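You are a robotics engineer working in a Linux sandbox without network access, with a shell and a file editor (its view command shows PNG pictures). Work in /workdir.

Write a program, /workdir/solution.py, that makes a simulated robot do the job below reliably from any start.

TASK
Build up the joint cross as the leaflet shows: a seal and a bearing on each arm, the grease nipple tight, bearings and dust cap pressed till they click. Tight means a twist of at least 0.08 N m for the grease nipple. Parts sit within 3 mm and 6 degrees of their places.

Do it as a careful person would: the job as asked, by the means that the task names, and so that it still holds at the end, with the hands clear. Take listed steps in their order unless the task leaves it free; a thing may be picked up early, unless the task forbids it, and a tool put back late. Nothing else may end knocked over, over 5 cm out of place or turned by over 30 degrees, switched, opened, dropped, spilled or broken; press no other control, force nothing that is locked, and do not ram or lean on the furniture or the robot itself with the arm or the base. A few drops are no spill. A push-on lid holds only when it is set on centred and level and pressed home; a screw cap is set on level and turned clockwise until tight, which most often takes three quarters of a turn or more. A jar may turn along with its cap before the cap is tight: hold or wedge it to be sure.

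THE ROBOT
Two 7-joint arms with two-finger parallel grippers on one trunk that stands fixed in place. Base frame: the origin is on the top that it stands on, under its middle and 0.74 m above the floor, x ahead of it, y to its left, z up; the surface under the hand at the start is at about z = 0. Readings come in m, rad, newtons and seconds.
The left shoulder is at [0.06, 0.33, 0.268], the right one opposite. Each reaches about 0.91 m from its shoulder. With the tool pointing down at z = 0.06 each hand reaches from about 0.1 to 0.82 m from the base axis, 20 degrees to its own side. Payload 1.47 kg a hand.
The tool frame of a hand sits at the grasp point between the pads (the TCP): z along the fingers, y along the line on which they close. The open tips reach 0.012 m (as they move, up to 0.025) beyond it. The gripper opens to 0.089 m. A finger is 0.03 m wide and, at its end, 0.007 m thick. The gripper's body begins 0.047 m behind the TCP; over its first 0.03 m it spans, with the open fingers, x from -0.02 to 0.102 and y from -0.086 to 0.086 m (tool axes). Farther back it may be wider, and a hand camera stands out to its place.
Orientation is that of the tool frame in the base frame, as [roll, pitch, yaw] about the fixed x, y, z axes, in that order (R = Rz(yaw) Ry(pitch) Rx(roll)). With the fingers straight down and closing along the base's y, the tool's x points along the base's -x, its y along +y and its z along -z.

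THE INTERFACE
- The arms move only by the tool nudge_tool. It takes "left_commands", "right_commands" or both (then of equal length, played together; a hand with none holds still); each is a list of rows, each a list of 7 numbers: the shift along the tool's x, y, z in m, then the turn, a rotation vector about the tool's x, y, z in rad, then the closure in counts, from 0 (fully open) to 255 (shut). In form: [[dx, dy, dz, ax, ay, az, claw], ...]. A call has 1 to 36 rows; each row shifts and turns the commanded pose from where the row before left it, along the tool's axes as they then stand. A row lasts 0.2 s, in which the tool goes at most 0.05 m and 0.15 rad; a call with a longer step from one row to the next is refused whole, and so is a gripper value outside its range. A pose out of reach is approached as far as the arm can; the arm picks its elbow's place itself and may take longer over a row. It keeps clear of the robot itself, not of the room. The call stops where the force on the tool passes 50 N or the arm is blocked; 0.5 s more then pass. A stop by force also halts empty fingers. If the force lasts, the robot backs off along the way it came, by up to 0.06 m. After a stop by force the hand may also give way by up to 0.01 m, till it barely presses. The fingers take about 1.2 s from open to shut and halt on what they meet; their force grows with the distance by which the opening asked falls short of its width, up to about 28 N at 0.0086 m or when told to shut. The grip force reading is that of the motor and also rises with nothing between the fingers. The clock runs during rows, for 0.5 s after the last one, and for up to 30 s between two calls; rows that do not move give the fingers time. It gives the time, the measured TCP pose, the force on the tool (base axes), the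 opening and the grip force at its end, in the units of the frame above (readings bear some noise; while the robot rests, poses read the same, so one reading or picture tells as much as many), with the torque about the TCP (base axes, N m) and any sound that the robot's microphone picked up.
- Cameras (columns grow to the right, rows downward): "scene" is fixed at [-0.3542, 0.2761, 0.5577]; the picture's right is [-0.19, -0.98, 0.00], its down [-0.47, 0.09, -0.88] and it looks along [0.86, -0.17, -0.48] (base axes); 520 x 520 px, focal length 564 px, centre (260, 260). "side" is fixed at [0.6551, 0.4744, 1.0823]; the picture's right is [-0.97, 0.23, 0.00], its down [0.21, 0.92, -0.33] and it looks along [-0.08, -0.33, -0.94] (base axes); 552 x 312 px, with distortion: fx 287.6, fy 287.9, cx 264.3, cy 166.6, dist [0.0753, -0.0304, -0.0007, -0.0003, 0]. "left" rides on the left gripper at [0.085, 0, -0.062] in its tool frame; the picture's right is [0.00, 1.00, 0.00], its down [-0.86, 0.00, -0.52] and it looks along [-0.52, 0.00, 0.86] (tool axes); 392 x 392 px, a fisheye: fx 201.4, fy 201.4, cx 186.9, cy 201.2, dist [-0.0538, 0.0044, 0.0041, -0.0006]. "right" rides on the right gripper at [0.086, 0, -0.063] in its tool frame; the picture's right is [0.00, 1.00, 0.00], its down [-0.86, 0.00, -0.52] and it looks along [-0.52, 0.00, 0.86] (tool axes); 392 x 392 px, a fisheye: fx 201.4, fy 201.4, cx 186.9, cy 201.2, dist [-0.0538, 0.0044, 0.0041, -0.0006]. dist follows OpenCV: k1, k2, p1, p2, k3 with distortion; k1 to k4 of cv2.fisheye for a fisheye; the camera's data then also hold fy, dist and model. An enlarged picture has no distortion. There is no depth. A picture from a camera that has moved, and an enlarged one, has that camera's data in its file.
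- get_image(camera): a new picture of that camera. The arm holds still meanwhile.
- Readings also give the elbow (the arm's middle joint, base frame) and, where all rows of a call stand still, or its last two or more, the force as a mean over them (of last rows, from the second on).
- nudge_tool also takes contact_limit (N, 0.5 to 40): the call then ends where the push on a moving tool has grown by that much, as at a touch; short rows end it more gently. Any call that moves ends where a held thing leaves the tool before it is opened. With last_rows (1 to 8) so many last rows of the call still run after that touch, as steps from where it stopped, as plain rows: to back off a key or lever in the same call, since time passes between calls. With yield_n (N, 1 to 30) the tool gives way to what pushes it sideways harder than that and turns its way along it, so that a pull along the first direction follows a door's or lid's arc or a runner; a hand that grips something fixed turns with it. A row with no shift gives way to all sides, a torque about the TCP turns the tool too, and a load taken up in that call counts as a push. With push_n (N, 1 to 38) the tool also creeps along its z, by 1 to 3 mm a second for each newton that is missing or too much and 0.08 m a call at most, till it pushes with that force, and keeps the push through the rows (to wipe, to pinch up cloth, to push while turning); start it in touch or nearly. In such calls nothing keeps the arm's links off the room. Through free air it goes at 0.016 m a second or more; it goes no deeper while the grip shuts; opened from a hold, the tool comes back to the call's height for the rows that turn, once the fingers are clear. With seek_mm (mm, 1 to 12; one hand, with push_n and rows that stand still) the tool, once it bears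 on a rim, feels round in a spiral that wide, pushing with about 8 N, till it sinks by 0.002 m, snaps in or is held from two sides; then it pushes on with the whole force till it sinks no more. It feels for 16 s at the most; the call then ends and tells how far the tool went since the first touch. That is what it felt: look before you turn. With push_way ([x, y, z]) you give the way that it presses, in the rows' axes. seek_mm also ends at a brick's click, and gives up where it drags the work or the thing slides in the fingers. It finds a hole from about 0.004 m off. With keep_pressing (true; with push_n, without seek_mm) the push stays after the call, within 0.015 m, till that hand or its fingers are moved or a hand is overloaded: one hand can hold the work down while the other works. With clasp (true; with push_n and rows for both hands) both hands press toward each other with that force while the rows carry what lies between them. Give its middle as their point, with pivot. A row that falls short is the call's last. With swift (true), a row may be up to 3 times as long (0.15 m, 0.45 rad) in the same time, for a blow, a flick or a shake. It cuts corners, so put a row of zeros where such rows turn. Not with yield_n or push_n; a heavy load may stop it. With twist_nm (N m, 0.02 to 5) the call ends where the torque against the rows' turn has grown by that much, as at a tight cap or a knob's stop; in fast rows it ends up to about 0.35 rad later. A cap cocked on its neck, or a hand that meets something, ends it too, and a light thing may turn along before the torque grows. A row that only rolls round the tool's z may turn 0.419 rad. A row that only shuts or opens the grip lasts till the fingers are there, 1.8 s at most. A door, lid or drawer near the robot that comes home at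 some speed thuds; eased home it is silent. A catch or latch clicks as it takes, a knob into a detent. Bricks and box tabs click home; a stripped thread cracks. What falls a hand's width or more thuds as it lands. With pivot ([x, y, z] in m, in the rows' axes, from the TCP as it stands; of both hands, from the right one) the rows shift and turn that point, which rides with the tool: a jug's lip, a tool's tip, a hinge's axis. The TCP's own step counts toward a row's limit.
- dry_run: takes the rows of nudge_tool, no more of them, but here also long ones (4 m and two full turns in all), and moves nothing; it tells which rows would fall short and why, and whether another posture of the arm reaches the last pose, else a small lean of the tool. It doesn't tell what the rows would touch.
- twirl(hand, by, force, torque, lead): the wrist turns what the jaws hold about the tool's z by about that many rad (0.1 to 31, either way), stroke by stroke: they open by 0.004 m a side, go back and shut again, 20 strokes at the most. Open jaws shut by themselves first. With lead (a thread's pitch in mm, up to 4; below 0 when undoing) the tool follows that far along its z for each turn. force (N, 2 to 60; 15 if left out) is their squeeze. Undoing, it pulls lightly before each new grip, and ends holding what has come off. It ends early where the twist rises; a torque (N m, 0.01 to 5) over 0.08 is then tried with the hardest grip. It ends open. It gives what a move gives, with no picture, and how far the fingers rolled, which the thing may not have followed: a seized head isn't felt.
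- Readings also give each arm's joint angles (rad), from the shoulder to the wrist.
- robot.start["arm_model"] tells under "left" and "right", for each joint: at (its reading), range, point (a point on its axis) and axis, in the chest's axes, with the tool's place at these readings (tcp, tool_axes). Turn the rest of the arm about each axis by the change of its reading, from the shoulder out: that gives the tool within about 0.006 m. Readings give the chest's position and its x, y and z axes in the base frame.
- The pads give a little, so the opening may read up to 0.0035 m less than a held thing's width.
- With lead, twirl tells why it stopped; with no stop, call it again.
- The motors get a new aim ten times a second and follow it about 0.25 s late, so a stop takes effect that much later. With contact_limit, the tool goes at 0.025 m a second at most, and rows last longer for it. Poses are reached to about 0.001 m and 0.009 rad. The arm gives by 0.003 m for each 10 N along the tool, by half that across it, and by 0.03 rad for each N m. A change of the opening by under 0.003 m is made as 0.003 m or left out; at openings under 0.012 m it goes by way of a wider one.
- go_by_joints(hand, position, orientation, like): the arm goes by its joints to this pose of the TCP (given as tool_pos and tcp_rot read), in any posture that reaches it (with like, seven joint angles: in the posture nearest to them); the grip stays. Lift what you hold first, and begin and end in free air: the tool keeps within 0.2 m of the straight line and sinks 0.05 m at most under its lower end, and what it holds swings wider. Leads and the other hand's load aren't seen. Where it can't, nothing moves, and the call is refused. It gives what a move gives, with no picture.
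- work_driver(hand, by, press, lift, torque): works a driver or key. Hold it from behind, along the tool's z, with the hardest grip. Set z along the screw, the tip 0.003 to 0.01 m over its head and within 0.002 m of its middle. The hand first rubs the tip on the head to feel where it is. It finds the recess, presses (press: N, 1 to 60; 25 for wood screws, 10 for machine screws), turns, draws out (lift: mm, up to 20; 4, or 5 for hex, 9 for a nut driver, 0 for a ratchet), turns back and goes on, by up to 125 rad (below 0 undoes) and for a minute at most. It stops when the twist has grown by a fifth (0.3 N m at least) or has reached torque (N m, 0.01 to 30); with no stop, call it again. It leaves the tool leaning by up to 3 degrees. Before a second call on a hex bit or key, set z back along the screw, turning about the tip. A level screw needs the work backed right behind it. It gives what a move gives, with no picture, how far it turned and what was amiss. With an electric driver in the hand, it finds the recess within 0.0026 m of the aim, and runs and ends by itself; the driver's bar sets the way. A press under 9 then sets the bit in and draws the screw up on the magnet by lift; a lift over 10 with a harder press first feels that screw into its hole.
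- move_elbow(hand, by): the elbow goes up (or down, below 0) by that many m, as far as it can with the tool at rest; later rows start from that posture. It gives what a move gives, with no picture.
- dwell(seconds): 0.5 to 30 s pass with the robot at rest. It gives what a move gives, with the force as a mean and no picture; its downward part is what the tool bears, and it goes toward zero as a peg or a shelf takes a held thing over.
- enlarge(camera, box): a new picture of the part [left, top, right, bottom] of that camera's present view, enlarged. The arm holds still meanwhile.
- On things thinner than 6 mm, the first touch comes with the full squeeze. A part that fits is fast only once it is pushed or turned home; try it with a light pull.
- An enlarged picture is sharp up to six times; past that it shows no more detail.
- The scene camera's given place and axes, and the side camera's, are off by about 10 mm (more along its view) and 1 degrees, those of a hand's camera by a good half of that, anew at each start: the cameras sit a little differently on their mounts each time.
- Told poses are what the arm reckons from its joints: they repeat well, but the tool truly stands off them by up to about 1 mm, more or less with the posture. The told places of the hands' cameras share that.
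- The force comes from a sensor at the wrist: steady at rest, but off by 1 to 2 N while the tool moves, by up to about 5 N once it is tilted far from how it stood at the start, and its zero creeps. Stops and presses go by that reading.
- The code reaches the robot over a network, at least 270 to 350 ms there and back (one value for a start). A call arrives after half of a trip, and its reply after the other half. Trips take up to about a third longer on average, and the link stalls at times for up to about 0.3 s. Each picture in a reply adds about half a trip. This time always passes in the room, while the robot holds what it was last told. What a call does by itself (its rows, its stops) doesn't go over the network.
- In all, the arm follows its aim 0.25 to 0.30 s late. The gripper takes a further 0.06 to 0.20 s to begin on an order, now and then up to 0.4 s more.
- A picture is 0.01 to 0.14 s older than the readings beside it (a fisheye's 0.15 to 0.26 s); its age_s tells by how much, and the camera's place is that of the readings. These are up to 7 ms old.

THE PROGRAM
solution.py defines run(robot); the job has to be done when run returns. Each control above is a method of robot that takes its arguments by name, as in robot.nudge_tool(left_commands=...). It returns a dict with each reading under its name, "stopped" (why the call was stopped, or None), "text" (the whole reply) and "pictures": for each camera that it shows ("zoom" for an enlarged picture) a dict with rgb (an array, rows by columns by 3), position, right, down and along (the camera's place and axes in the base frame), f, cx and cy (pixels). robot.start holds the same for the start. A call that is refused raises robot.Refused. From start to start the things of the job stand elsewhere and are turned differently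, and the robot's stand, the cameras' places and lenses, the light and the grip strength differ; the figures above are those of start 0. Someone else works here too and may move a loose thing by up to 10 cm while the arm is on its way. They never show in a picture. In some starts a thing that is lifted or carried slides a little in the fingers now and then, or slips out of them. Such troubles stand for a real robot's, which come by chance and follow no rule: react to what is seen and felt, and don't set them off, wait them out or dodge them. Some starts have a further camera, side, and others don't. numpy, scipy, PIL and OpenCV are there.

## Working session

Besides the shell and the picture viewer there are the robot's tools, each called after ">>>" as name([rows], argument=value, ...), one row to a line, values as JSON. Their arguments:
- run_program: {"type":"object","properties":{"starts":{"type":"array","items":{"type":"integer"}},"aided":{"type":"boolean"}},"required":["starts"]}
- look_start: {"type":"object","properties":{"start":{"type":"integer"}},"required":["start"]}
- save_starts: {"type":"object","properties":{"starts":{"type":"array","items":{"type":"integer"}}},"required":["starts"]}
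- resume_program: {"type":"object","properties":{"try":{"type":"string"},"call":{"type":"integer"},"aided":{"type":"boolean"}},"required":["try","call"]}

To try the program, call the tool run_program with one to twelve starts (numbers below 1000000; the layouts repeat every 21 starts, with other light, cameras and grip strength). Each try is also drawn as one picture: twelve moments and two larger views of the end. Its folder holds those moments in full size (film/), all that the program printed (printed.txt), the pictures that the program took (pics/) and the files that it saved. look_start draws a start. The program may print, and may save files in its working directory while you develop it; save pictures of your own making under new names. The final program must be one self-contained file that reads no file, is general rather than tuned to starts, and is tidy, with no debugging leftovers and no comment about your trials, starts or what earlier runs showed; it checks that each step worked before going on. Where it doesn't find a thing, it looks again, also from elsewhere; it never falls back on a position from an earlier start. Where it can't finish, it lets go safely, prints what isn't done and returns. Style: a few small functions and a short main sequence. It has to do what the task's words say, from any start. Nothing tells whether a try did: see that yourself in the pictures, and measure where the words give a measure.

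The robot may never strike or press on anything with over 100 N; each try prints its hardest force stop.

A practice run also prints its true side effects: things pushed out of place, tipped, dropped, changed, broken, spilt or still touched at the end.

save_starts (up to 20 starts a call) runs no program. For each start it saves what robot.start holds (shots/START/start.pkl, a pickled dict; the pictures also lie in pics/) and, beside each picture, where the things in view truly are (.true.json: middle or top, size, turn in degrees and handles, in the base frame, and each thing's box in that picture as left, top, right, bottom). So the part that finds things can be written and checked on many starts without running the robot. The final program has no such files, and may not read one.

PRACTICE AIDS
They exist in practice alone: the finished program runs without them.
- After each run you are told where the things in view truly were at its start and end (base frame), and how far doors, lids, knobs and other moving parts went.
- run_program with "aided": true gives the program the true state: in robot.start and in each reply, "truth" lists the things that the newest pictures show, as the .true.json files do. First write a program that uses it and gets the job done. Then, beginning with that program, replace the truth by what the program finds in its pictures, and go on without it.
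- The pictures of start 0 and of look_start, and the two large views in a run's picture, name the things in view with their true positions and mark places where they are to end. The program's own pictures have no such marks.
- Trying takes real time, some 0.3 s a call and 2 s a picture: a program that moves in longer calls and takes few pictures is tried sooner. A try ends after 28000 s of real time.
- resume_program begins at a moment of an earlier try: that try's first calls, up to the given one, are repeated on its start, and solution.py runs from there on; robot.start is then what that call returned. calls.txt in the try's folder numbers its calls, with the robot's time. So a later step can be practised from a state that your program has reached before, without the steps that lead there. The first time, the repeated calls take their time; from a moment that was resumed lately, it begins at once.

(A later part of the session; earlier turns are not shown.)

```bash
cd /workdir; wc -l src/*; cat dev/mk.sh; cat src/a_geometry.py src/b_kinematics.py
```

```text
  102 src/a_geometry.py
  159 src/b_kinematics.py
  238 src/c_vision.py
   92 src/d_arm.py
  127 src/e_parts.py
  193 src/f_job.py
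  338 src/g_steps.py
 1249 total
# mk.sh [dev]: builds solution.py, with logging if 'dev'
cat /workdir/src/[a-x]_*.py > /workdir/solution.py
[ -n "$1" ] && cat /workdir/dev/wrap.py >> /workdir/solution.py
true
"""Builds up a joint cross: four seals, four bearings, the grease nipple and its dust cap.

Poses are 4 x 4 matrices in the base frame. A round part's own z is its axis, pointing the way
that it goes on. Things are found coarsely by their colours and then measured by their edges.
"""
from collections import namedtuple
from copy import copy
from itertools import product

import cv2
import numpy as np
from numpy.linalg import inv, norm
from scipy.sparse.csgraph import dijkstra
from scipy.spatial.distance import cdist
from scipy.spatial.transform import Rotation

X, Y, Z = np.eye(3)


class Trouble(Exception):
    """A step didn't work and may be tried again."""


# ---------------------------------------------------------------- geometry

def unit(v):
    return v / np.maximum(norm(v, axis=-1, keepdims=True), 1e-12)


def heading(angle):
    return np.array([np.cos(angle), np.sin(angle), 0.0])


def pose(place=(0, 0, 0), turn=(0, 0, 0)):
    T = np.eye(4)
    T[:3, :3], T[:3, 3] = Rotation.from_rotvec(turn).as_matrix(), place
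    return T


def frame(place, z, x):
    """The pose with this z axis whose x axis is as near to x as it can be."""
    T, y = pose(place), unit(np.cross(z, x))
    T[:3, :3] = np.c_[np.cross(y, unit(z)), y, unit(z)]
    return T


def shifted(T, by):
    return pose(by) @ T


def turn_of(T):
    return Rotation.from_matrix(T[:3, :3]).as_rotvec()


def carry(T, points):
    return points @ np.swapaxes(T[..., :3, :3], -1, -2) + T[..., None, :3, 3]


def gap_between(A, B):
    """How far apart two poses are, with 0.1 rad counted as 0.01 m."""
    return norm(A[:3, 3] - B[:3, 3]) + .1 * norm(turn_of(inv(A) @ B))


def spins(T, step):
    return [T @ pose(turn=angle * Z) for angle in np.radians(np.arange(0, 360, step))]


def moved(T, balls):
    return np.c_[carry(T, balls[:, :3]), balls[:, 3]]


def chain(*nodes, gap):
    """Points along a polyline, at most `gap` apart. Further columns are interpolated too."""
    nodes = np.array(nodes, float)
    legs = [np.linspace(a, b, int(norm((b - a)[:3]) / gap) + 1, endpoint=False) for a, b in zip(nodes, nodes[1:])]
    return np.vstack(legs + [nodes[-1]])


def solid(T, *half):
    """A box (three half sizes), a cylinder along z (radius, half length) or a ball (radius)."""
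    return T, half


def placed(T, solids):
    return [(T @ S, half) for S, half in solids]


def distance(solids, points, horizon=0.12):
    """Signed distance from each point to the nearest solid, capped at the horizon."""
    flat = points.reshape(-1, 3)
    out = np.full(len(flat), horizon)
    square = (flat ** 2).sum(1)
    for T, half in solids:
        middle = T[:3, 3]
        near = np.nonzero(square - 2 * flat @ middle + middle @ middle < (norm(half) + horizon) ** 2)[0]
        if len(near):
            d = np.abs((flat[near] - middle) @ T[:3, :3]).T
            if len(half) < 3:
                d = np.array([np.hypot(d[0], d[1]), d[2]] if len(half) == 2 else [norm(d, axis=0)])
            d = d - np.array(half)[:, None]
            out[near] = np.minimum(out[near], norm(np.maximum(d, 0), axis=0) + np.minimum(d.max(0), 0))
    return out.reshape(points.shape[:-1])


# ---------------------------------------------------------------- the arms' kinematics and bulk

# The right arm, in modified DH terms (a, alpha, d). The left one is its mirror image.
LINKS = [pose([a, 0, 0], [np.radians(alpha), 0, 0]) @ pose([0, 0, d]) for a, alpha, d in (
    (0, 0, .268), (0, -90, 0), (0, 90, .293), (.0525, 90, 0), (.0775, 90, .3425), (0, 90, 0), (.076, -90, .097))]
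SENSE = np.array([1, 1, 1, -1, 1, 1, 1])
LOWEST = np.array([-3.0, -1.95, -3.0, 0.42, -3.0, -1.55, -2.97])
HIGHEST = np.array([3.0, 2.0, 3.0, 3.05, 3.0, 3.0, 2.97])
SHOULDER = np.array([.06, -.33, .268])
MIRROR = {'right': np.eye(4), 'left': np.diag([1., -1, 1, 1])}
LINK_BALLS = [chain(*nodes, gap=.05) for nodes in (
    [(0, 0, -.21, .055), (0, 0, 0, .055), (0, .068, 0, .055)],
    [(0, 0, .07, .057), (0, -.11, .068, .057), (0, -.11, 0, .057), (0, -.19, 0, .057)],
    [(0, 0, -.1, .052), (.052, .02, 0, .052), (.05, -.07, 0, .052)],
    [(0, 0, .066, .054), (.08, -.074, .065, .054), (.078, -.08, 0, .054), (.0775, -.18, 0, .054)],
    [(0, 0, -.17, .048), (0, .042, -.12, .04), (0, .068, -.065, .037), (0, .058, 0, .043)],
    [(0, 0, -.05, .046), (0, 0, .01, .049), (.076, -.005, 0, .047), (.076, .08, 0, .046)])]
MAST = [solid(pose([0, 0, .04]), .05, .042), solid(pose([-.03, 0, .09]), .093, .027, .013),
        solid(pose([-.015, 0, .1], -.32 * Y) @ pose(.45 * Z), .032, .45), solid(pose([-.3, 0, .93]), .08, .11, .07)]
OPEN = .0887


def tip_reach(width):
    """How far the finger tips stand beyond the TCP at this opening."""
    return np.sqrt(.055 ** 2 - (width / 2 - .009) ** 2) - .0299


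def hand_balls(width):
    """The gripper and its camera as balls (x, y, z, radius) in the tool frame."""
    tip, half = tip_reach(width), width / 2
    finger = [(x, half + r, tip - back, r) for back, r, n in ((.0035, .0035, 5), (.01, .0035, 5), (.019, .006, 3), (.03, .007, 3))
              for x in np.linspace(r - .015, .015 - r, n)]
    finger += [(0, half + .014, tip - .043, .018), (0, half + .026, tip - .062, .019), (0, .047 + half / 2, -.07, .019),
               (0, .02, -.07, .029)]
    body = [(0, 0, -.1, .043), (0, 0, -.13, .046), (.086, 0, -.064, .028), (.07, 0, -.1, .024), (.05, 0, -.125, .022),
            (-.045, 0, -.11, .018)]
    return np.vstack([finger, np.multiply(finger, [1, -1, 1, 1]), body])


def link_poses(q):
    """Poses of the right arm's seven links and of its tool, for rows of joint angles."""
    angles = np.atleast_2d(q) * SENSE + np.pi * (SENSE < 0)
    T, spin, out = pose(SHOULDER * [1, 1, 0]), np.tile(np.eye(4), (len(angles), 1, 1)), []
    for link, c, s in zip(LINKS, np.cos(angles.T), np.sin(angles.T)):
        spin[:, 0, 0], spin[:, 0, 1], spin[:, 1, 0], spin[:, 1, 1] = c, -s, s, c
        T = T @ link @ spin
        out.append(T)
    return out + [T @ pose(.15 * Z)]


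def tool_poses(side, q):
    return MIRROR[side] @ link_poses(q)[-1] @ MIRROR[side]


def arm_balls(side, q, hand):
    """Middles (one set for each row of angles) and radii of the balls that cover an arm."""
    T, M = link_poses(q), MIRROR[side]
    middles = [carry(M @ link, balls[:, :3]) for link, balls in zip(T, LINK_BALLS)] + [carry(M @ T[-1] @ M, hand[:, :3])]
    return np.concatenate(middles, 1), np.concatenate([balls[:, 3] for balls in LINK_BALLS + [hand]])


def clearance(side, q, hand, solids):
    """For each row of angles, the least gaps round the arm, the hand's body, and the fingers with their load."""
    middles, radii = arm_balls(side, q, hand)
    link = np.repeat(np.arange(7), [len(balls) for balls in LINK_BALLS + [hand]])
    bulky = (radii > .017) & (np.arange(len(radii)) >= 5)
    gaps = np.minimum(distance(solids, middles, .1), middles[..., 2]) - radii
    i, j = np.nonzero(bulky & (link >= 5) & (link - link[:, None] >= 3) & (radii[:, None] > .017))
    own = norm(middles[:, i] - middles[:, j], axis=2) - radii[i] - radii[j]
    return np.c_[np.minimum(gaps[:, bulky & (link < 6)].min(1), own.min(1)), gaps[:, bulky & (link == 6)].min(1), gaps[:, radii <= .017].min(1)]


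def reach(side, goals, q, rounds=18):
    """Joint angles near q for each goal, with the elbow's joint kept, and whether they reach it."""
    goals, q, free = MIRROR[side] @ goals @ MIRROR[side], np.array(q, float), [0, 1, 3, 4, 5]
    for step in range(rounds + 1):
        T = link_poses(q)
        place, way = T[-1][:, :3, 3], T[-1][:, :3, 2]
        miss = np.c_[goals[:, :3, 3] - place, .25 * (goals[:, :3, 2] - way)]
        if step == rounds:
            break
        axes = np.stack([T[j][:, :3, 2] * SENSE[j] for j in free], 1)
        levers = place[:, None] - np.stack([T[j][:, :3, 3] for j in free], 1)
        J = np.concatenate([np.cross(axes, levers), .25 * np.cross(axes, way[:, None])], 2)
        move = np.linalg.solve(J @ J.transpose(0, 2, 1) + 1e-4 * np.eye(5), J @ miss[..., None])[..., 0]
        q[:, free] += move / np.maximum(1, 2 * np.abs(move).max(1, keepdims=True))
        q[:, :6] = np.clip(q[:, :6], LOWEST[:6], HIGHEST[:6])
    across = np.einsum('ni,nij->jn', goals[:, :3, 0], T[-1][:, :3, :2])
    q[:, 6] = (q[:, 6] + np.arctan2(across[1], across[0]) + np.pi) % (2 * np.pi) - np.pi
    return q, (norm(miss, axis=1) < 5e-4) & (np.abs(q[:, 6]) < HIGHEST[6])


def postures(side, goals):
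    """Many postures for each goal: the goals' indices and the joint angles."""
    shapes = np.array(list(product([0, -.35, .35, -.75, .75], [(0, 1.3), (1.5, 1.3), (-1.5, 1.3), (0, -.5)])), object)
    index = np.repeat(np.arange(len(goals)), len(shapes))
    wrist = carry(MIRROR[side], goals[index, :3, 3] - .2 * goals[index, :3, 2]) - SHOULDER
    far = np.hypot(wrist[:, 0], wrist[:, 1])
    elbow, (roll, bend) = np.tile(shapes[:, 0], len(goals)).astype(float), np.tile(np.stack(shapes[:, 1]), (len(goals), 1)).T
    seeds = np.c_[np.arctan2(wrist[:, 1], wrist[:, 0]) - elbow, 2 * far - .7, elbow, 3.2 - 3 * far, roll, bend, 0 * far]
    q, ok = reach(side, goals[index], np.clip(seeds, LOWEST, HIGHEST))
    index, q = index[ok], q[ok]
    single = np.unique(np.c_[index, np.round(q * 4)], axis=0, return_index=True)[1]
    return index[single], q[single]


def route(side, start, goal, hand, solids, margin=.03):
    """Joint angles to pass through from start to goal (a lazy road map), or None."""
    weight = np.array([1, 1, .8, .8, .4, .4, .2])
    ends = np.array([start, goal])
    tight = clearance(side, ends, hand, solids) - .002

    def free(q):
        wanted = np.minimum(margin, (tight + .05 * cdist(q * weight, ends * weight)[..., None]).min(1))
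        return (clearance(side, q, hand, solids) >= wanted).all(1)

    random, nodes, judged = np.random.default_rng(0), ends, {}
    for spread in (0, .25, .45, .8):
        if spread:
            along = random.uniform(-.2, 1.2, (300, 1)).clip(0, 1)
            new = start + along * (goal - start) + random.normal(size=(300, 7)) * spread * random.uniform(.2, 1.3, (300, 1))
            new = np.clip(new, LOWEST, HIGHEST)
            nodes = np.vstack([nodes, new[free(new)][:120]])
        cost = cdist(nodes * weight, nodes * weight) + .05
        for _ in range(150):
            for (i, j), ok in judged.items():
                cost[i, j] = cost[j, i] = cost[i, j] if ok else np.inf
            before = dijkstra(cost, indices=1, return_predecessors=True)[1]
            if before[0] < 0:
                break
            path = [0]
            while path[-1] != 1:
                path.append(before[path[-1]])
            for i, j in set(zip(path, path[1:])) - set(judged):
                judged[i, j] = free(np.linspace(nodes[i], nodes[j], int(cost[i, j] / .025) + 2)).all()
            if all(judged[leg] for leg in zip(path, path[1:])):
                return nodes[path]
    return None


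def ways(side, paths, hand, solids):
    """Postures in which an arm can follow each path (a row of poses): index, first angles, cost."""
    paths, least, ample = np.array(paths), np.array([.01, .003, .0004]), np.array([.04, .015, .004])
    middles = carry(paths, hand[:, :3])
    index = np.nonzero((np.minimum(distance(solids, middles, .05), middles[..., 2]) > hand[:, 3]).all((1, 2)))[0]
    if not len(index):
        return index, np.zeros((0, 7)), np.zeros(0)
    which, q = postures(side, paths[index, -1])
    index, gaps, strain = index[which], np.tile(ample, (len(q), 1)), np.zeros(len(q))
    for goals in paths.transpose(1, 0, 2, 3)[::-1]:
        if len(q):
            new, ok = reach(side, goals[index], q, rounds=7)
            gaps = np.minimum(gaps, clearance(side, new, hand, solids))
            strain = np.maximum(strain, np.maximum(.8 - new[:, 3], 0) + np.maximum(.35 - np.abs(new[:, 5]), 0))
            ok &= (np.abs(new - q).max(1) < .9) & (gaps > least).all(1)
            index, q, gaps, strain = index[ok], new[ok], gaps[ok], strain[ok]
    return index, q, (1 - gaps / ample) @ [2, .8, .8] + strain + .4 * np.abs(q[:, 2]) + .1 * np.abs(q[:, 4]) + .3 * (q[:, 5] < 0)
```

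```bash
cd /workdir; cat src/c_vision.py src/d_arm.py
```

```text
# ---------------------------------------------------------------- seeing

MOUNT = frame([.0855, 0, -.0625], [-.5175, 0, .8557], Y)
BENCH, BLUE, GREEN, RED, YELLOW, PALE, DARK = range(7)


def ramp(value, width):
    return np.clip(.5 + value / width, 0, 1)


class View:
    """A picture with its camera. One from a hand camera is placed by the tool's pose and the mount."""

    def __init__(self, picture, arm=None):
        self.data, self.arm = picture, arm
        self.light = cv2.GaussianBlur(picture['rgb'].astype('f4'), (0, 0), .7) + 10
        self.size = np.array(self.light.shape[1::-1])
        self.depth, self.classes, self.fingers = np.full(self.light.shape[:2], 9, 'f4'), None, []
        if arm:
            self.tool, tip, side = arm.pose, tip_reach(arm.width), arm.width / 2
            self.fingers = placed(arm.pose, [solid(pose([0, s * (side + .0065), tip - .04]), .016, .007, .041) for s in (1, -1)])
            if picture.get('model') == 'fisheye':
                self.depth[int(.82 * self.size[1]):] = 0

    def camera(self):
        return self.tool @ self.arm.mount if self.arm else frame(self.data['position'], self.data['along'], self.data['right'])

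    def project(self, points, camera=None):
        """Pixels of the points, and their distances (infinite for those outside the picture)."""
        data, camera = self.data, self.camera() if camera is None else camera
        v = (points - camera[:3, 3]) @ camera[:3, :3]
        off = np.maximum(np.hypot(v[..., 0], v[..., 1]), 1e-9)
        angle, k = np.arctan2(off, v[..., 2]), data.get('dist', (0, 0))
        r = angle if data.get('model') == 'fisheye' else np.tan(np.minimum(angle, 1.1))
        pixels = v[..., :2] * (data['f'] * r * (1 + k[0] * r ** 2 + k[1] * r ** 4) / off)[..., None] + [data['cx'] - .5, data['cy'] - .5]
        inside = (angle < 1.0) & ((pixels > 2) & (pixels < self.size - 3)).all(-1)
        return pixels, np.where(inside, np.hypot(off, v[..., 2]), np.inf)

    def hide(self, balls):
        """Marks what lies behind these balls (x, y, z, radius) as unseen."""
        middles, radii = balls[:, :3], balls[:, 3]
        far = norm(middles - self.camera()[:3, 3], axis=1)
        ahead = (middles - self.camera()[:3, 3]) @ self.camera()[:3, 2] > .3 * far
        for pixel, d, r in zip(self.project(middles[ahead])[0], far[ahead], radii[ahead]):
            if d > 1.2 * r:
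                cover = np.full_like(self.depth, 9)
                cv2.circle(cover, pixel.astype(int).tolist(), int(self.data['f'] * np.arcsin(r / d)) + 2, d - r, -1)
                np.minimum(self.depth, cover, out=self.depth)

    def without(self, balls):
        self.colours()
        view = copy(self)
        view.depth = self.depth.copy()
        view.hide(balls)
        return view

    def colours(self):
        """How much each pixel is of each colour class, judged against the bench's own blue."""
        if self.classes is None:
            r, g, b = np.moveaxis(np.log(self.light), -1, 0)
            tint = np.dstack([r - g, b - g, g])
            bluish = tint[(b - r > .09) & (g - r > .05) & (b - g > -.03) & (g > 4.3)]
            bench = np.median(bluish, 0) if len(bluish) > 500 else [-.16, .1, 4.9]
            u, v, light = np.moveaxis(tint - np.float32(bench), -1, 0)
            self.classes = np.dstack([
                ramp(.11 - np.hypot(u, v), .07) * ramp(light + .6, .3), ramp(v - u - .22, .2) * ramp(v - .08, .1),
                ramp(-u - v - .25, .2) * ramp(.08 - u, .1), ramp(u + .45 * v - .28, .2),
                ramp(-v - .62, .2) * ramp(.28 - u - .45 * v, .2) * ramp(u - .1, .1),
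                ramp(u - .1, .08) * ramp(light + .1, .3), ramp(-light - .5, .4)])
        return self.classes


def marks(colour, weight, points):
    """Points of a thing at which a colour is expected (or, with a weight below 0, is not)."""
    points = np.reshape(points, (-1, 3))
    return np.c_[points, np.full(len(points), colour), np.full(len(points), weight / len(points))]


def grid(xs, ys, zs):
    return np.array(list(product(*map(np.atleast_1d, (xs, ys, zs)))), float)


def disc(middle, radius, step):
    span = np.arange(-radius, radius + step / 2, step)
    places = grid(span, span, 0)
    return places[norm(places, axis=1) < radius + step / 2] + middle


def likeness(views, pattern, poses):
    """How well the views show a pattern of marks at each pose: at most the sum of its good weights."""
    points, colour = carry(poses, pattern[:, :3]), pattern[:, 3].astype(int)
    total, seen = 0, .3
    for view in views:
        pixels, far = view.project(points)
        column, row = np.moveaxis(np.clip(pixels + .5, 0, view.size - 1).astype(int), -1, 0)
        weight = (far < view.depth[row, column]) * np.minimum(1 / far ** 2, 12)
        total, seen = total + weight * view.colours()[row, column, colour], seen + weight
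    return total / seen @ pattern[:, 4]


def search(views, pattern, places, step, turns=24, rest=np.eye(4)):
    """The pose on the bench, near one of the places, at which the pattern fits best, and its likeness."""
    def poses(tried):
        T = np.tile(np.eye(4), (len(tried), 1, 1))
        T[:, :3, :3], T[:, :2, 3] = Rotation.from_rotvec(tried[:, 2:] * Z).as_matrix(), tried[:, :2]
        return T @ rest

    def scores(tried):
        parts = np.array_split(tried, len(tried) * len(pattern) // 100000 + 1)
        return np.concatenate([likeness(views, pattern, poses(part)) for part in parts])

    if not len(places):
        return rest, -1
    random, spread = np.random.default_rng(0), np.array([step, step, 2 * np.pi / turns])
    best = np.c_[np.repeat(np.array(places)[:, :2], turns, 0), np.tile(np.arange(turns) * spread[2], len(places))]
    for shrink, keep in ((.4, 150), (.3, 80), (.2, 40), (.15, 20), (.1, 10), (.06, 5), (.04, 3), (.02, 1)):
        best = best[np.argsort(-scores(best))[:keep]]
        n = 6 + 400 // keep
        tried = best[:, None] + random.normal(size=(len(best), n, 3)) * spread * shrink * (np.arange(n) > 0)[:, None]
        best = tried[np.arange(len(best)), scores(tried.reshape(-1, 3)).reshape(-1, n).argmax(1)]
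    return poses(best)[0], scores(best)[0]


class Turned:
    """A turned body for edge fitting: a closed profile of (radius, z) points swept round z."""

    def __init__(self, profile, facets=36, at=np.eye(4), scale=(1, 1, 1), smooth=False, edges=True):
        profile, self.facets = np.array(profile, float), facets
        self.to_own = inv(at @ np.diag([*scale, 1]))
        self.cell = np.ptp(profile, axis=0) / 100
        self.corner = profile.min(0) - 5 * self.cell
        section = cv2.fillPoly(np.zeros((111, 111), 'u1'), [np.round((profile - self.corner) / self.cell).astype('i4')], 1)
        self.section = cv2.erode(section, np.ones((3, 3), 'u1')) > 0
        around = np.array([heading((k + .5) * 2 * np.pi / facets) for k in range(facets)])
        mesh = carry(inv(self.to_own), profile[:, :1, None] * around + profile[:, 1:, None] * Z)
        along, across = np.roll(mesh, -1, 0) - mesh, np.roll(mesh, -1, 1) - mesh
        normals = unit(np.cross(across + np.roll(across, -1, 0), along))
        self.edges = np.zeros((0, 13))
        for i, k, (way, leg, sharp) in product(range(len(profile) * edges), range(facets), ((0, across, not smooth), (1, along, facets < 9))):
            length, other = norm(leg[i, k]), normals[i, k - 1] if way else normals[i - 1, k]
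            if length > 1e-4 and profile[i, 0] + way * profile[(i + 1) % len(profile), 0] > 0:
                n = min(int(length / .003) + 1, 14)
                points = mesh[i, k] + np.outer(np.arange(n) + .5, leg[i, k] / n)
                self.edges = np.vstack([self.edges, np.c_[points, np.tile(np.r_[unit(leg[i, k]), normals[i, k], other, sharp], (n, 1))]])

    def contains(self, points):
        x, y, z = np.moveaxis(carry(self.to_own, points), -1, 0)
        half = np.pi / self.facets
        radius = np.hypot(x, y) * np.cos((np.arctan2(y, x) + half) % (2 * half) - half) / np.cos(half)
        i, j = np.moveaxis(np.clip(np.round((np.stack([radius, z], -1) - self.corner) / self.cell), 0, 110).astype(int), -1, 0)
        return self.section[j, i]


def outline(model, T, view, camera, blockers):
    """Points and tangents, in the model's frame, of the creases and silhouettes that a view shows."""
    edges, eye = np.vstack([body.edges for body in model]), carry(inv(T), camera[None, :3, 3])[0]
    ray = unit(eye - edges[:, :3])
    one, two = (edges[:, 6:9] * ray).sum(1) > 0, (edges[:, 9:12] * ray).sum(1) > 0
    keep = ((one != two) | (one & two & (edges[:, 12] > 0))) & (np.abs((edges[:, 3:6] * ray).sum(1)) < .96)
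    edges, ray = edges[keep], ray[keep]
    sight = edges[:, None, :3] + ray[:, None] * np.r_[.0012, .0025, .004:.1:.0025][:, None]
    hidden = distance(view.fingers + list(blockers), carry(T, sight), .001) < 0
    for body in model:
        hidden |= body.contains(sight)
    edges = edges[~hidden.any(1) & (carry(T, edges[:, :3])[:, 2] > -.001)]
    edges = edges[np.isfinite(view.project(carry(T, edges[:, :3]), camera)[1])]
    return edges[:, :3], edges[:, 3:6]


def nearest_edges(view, camera, points, tangents, span):
    """For each point: the pixel of the likeliest edge within `span` m, the normal, the strength, the scale."""
    pixels, far = view.project(points, camera)
    along = unit(view.project(points + 1e-4 * tangents, camera)[0] - pixels)
    normal, scale = along[:, ::-1] * [-1, 1], view.data['f'] / np.median(far)
    span = max(span * scale, 1.6)
    steps = np.arange(-int(2 * span) - 3, int(2 * span) + 4) / 2
    line = (pixels[:, None] + normal[:, None] * steps[:, None]).astype('f4')
    profile = sum(cv2.remap(view.light, line + np.float32(k * along[:, None]), None, cv2.INTER_LINEAR,
                            borderMode=cv2.BORDER_REPLICATE) for k in (-1.5, 0, 1.5)) / 3
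    slope = norm(profile[:, 2:] - profile[:, :-2], axis=2) / profile.mean((1, 2))[:, None]
    peaks = slope[:, 1:-1] * (slope[:, 1:-1] >= np.maximum(slope[:, 2:], slope[:, :-2]))
    best, each = np.argmax(np.sqrt(peaks) * np.exp(-.6 * (steps[2:-2] / span) ** 2), 1), np.arange(len(points))
    a, b, c = (slope[each, best + k] for k in range(3))
    shift = steps[2:-2][best] + np.clip(.25 * (a - c) / np.minimum(a - 2 * b + c, -1e-6), -.5, .5)
    return pixels + normal * shift[:, None], normal, np.clip((peaks[each, best] - .025) / .08, 0, 1), scale


def fit(model, T, views, slack, blockers=(), axes=np.eye(4), mount_slack=0, spans=(.003, .002, .0012, .0007, .0005), start=0):
    """Moves a model, by about `slack` along and round the given axes, till its edges lie on those seen.

    With `mount_slack`, the hand camera's mount is moved too. The model may also swell a little, as blur
    makes it do. Gives the pose, the mount's change and the share of the outline that was found.
    """
    prior, pivot = np.r_[slack, np.zeros(6) + mount_slack, .012], shifted(axes, T[:3, 3] - axes[:3, 3])
    values, found, own = np.r_[np.zeros(6) + start, np.zeros(7)], 0, inv(pivot) @ T

    def unpack(values):
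        x = values * prior
        return pivot @ pose(x[:3], x[3:6]) @ own, pose(x[6:9], x[9:12]), 1 + x[12]

    def misses(values):
        place, change, swell = unpack(values)
        return np.concatenate([((view.project(carry(place, swell * points), view.camera() @ change)[0] - pixels) * normal).sum(1)
                               / max(1, .0002 * scale) for view, points, pixels, normal, _, scale in seen])

    for span in spans:
        (place, change, swell), seen = unpack(values), []
        for view in views:
            points, tangents = outline(model, place, view, view.camera() @ change, blockers)
            if len(points) > 5:
                edges = nearest_edges(view, view.camera() @ change, carry(place, swell * points), tangents @ place[:3, :3].T, span)
                seen.append((view, points, *edges))
        if not seen:
            break
        miss, strength = misses(values), np.concatenate([item[4] for item in seen])
        slope = np.stack([(misses(values + step) - miss) / .01 if free else 0 * miss for step, free in zip(.01 * np.eye(13), prior)], 1)
        step = np.zeros(13)
        for _ in range(8):
            weight = strength ** 2 / (1 + ((miss + slope @ step) / max(.5, span / .001)) ** 2) * min(1, 60 * len(seen) / len(miss))
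            step = -np.linalg.solve(slope.T * weight @ slope + np.eye(13), slope.T * weight @ miss + values)
        values = values + step
        found = np.mean((np.abs(misses(values)) < 1.2) * np.minimum(2 * strength, 1))
    return *unpack(values)[:2], found


def best_fit(model, guesses, views, slack, blockers, axes=np.eye(4)):
    """The best fit from several guesses, tried from further off if none is good: pose and share found."""
    random, fits = np.random.default_rng(0), []
    for scatter in (0, 1, 1, 1.5, 1.5, 2, 2, 3, 3, 3):
        start = scatter * random.normal(size=6)
        fits += [fit(model, T, views, slack, blockers, axes, start=start)[::2] for T in guesses]
        if max(found for _, found in fits) > .7:
            break
    return max(fits, key=lambda item: item[1])




# ---------------------------------------------------------------- moving an arm

class Arm:
    """One arm with its latest readings.

    `aim` is the pose that it was last told to keep, and `cross` the cross as this arm measured it.
    It may have a `part` in a `hold`, at the pose `held` in the tool frame.
    """

    def __init__(self, robot, side):
        self.robot, self.side = robot, side
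        self.claw, self.mount, self.lens = 0, MOUNT, robot.start['pictures'][side]
        self.cross = self.parking = self.part = self.held = self.hold = None
        self.read(robot.start)
        self.aim = self.pose

    def read(self, reply):
        def reading(name):
            return np.array(reply[f'{self.side}_{name}'], float)

        self.pose = pose(reading('tool_pos'), Rotation.from_euler('xyz', reading('tcp_rot')).as_rotvec())
        self.q, self.width = reading('joint angles'), float(reading('grip_width'))
        self.force, self.torque = reading('wrist_force'), reading('wrist_torque')
        self.stopped, self.heard, self.text = reply.get('stopped'), reply.get('heard') or '', reply.get('text', '')

    def hand(self):
        return np.vstack([hand_balls(self.width)] + ([moved(self.held, self.part.kind.balls)] if self.part else []))

    def balls(self, q=None):
        middles, radii = arm_balls(self.side, self.q if q is None else q, self.hand())
        return np.c_[middles[0], radii][radii > .0065]

    def close_up(self, place, radius):
        """An enlarged picture of the ball of this radius round a place."""
        wide = View(self.lens, self)
        pixel, far = wide.project(place)
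        if not np.isfinite(far):
            raise Trouble('the place to be looked at is out of view')
        half = max(self.lens['f'] * radius / far, wide.size[0] / 12)
        box = np.clip(np.r_[pixel - half, pixel + half], 0, wide.size[0]).round().astype(int).tolist()
        return View(self.robot.enlarge(camera=self.side, box=box)['pictures']['zoom'], self)

    def rows(self, steps, **options):
        rows = [[*map(float, step), self.claw] for step in steps]
        self.read(self.robot.nudge_tool(**{self.side + '_commands': rows}, **options))
        if self.stopped or 'push_n' in options or 'yield_n' in options or 'out of reach' in self.text:
            self.aim = self.pose

    def slide(self, goal, step=.02, rest=0, **options):
        """Goes straight to the goal. Tells whether it got there with no stop."""
        start, shift, turn = self.aim, goal[:3, 3] - self.aim[:3, 3], turn_of(inv(self.aim) @ goal)
        n = min(int(max(norm(shift) / step, norm(turn) / .12)) + 1, 36 - rest)
        steps = [np.r_[shift / n @ (start @ pose(turn=turn * i / n))[:3, :3], turn / n] for i in range(n)]
        self.aim = goal
        self.rows(steps + [np.zeros(6)] * rest, **options)
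        return not self.stopped and norm(self.pose[:3, 3] - goal[:3, 3]) < .008

    def settle(self, goal):
        """Comes to rest at a pose in free air, and makes up for what the aim is off by."""
        for _ in range(3):
            self.slide(goal, rest=2)
            miss = inv(self.pose) @ goal
            if norm(miss[:3, 3]) < .0005 and norm(turn_of(miss)) < .012:
                break
            self.aim = self.pose

    def holding(self):
        return self.part is not None and abs(self.width - self.hold.width) < .0042

    def rest(self):
        self.read(self.robot.dwell(seconds=.6))

    def grip(self, width):
        self.claw = int(np.clip(round(255 * (1 - width / OPEN)), 0, 255))
        self.rows([np.zeros(6)])

    def swing(self, q):
        """Goes by the joints to a posture, in stages short enough to keep to the way checked."""
        stages = np.linspace(self.q, q, 9)
        way = tool_poses(self.side, stages)
        bulge = norm(way[:, :3, 3] - np.linspace(way[0, :3, 3], way[-1, :3, 3], 9), axis=1).max()
        if bulge > .045 or np.abs(q - self.q)[:6].max() > 1.5:
            self.swing(stages[4])
            return self.swing(q)
        self.read(self.robot.go_by_joints(
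            hand=self.side, position=way[-1, :3, 3].tolist(), like=q.tolist(),
            orientation=Rotation.from_matrix(way[-1, :3, :3]).as_euler('xyz').tolist()))
        self.aim = self.pose if self.stopped else way[-1]
        if self.stopped:
            raise Trouble(f'the {self.side} arm was stopped on its way')
```

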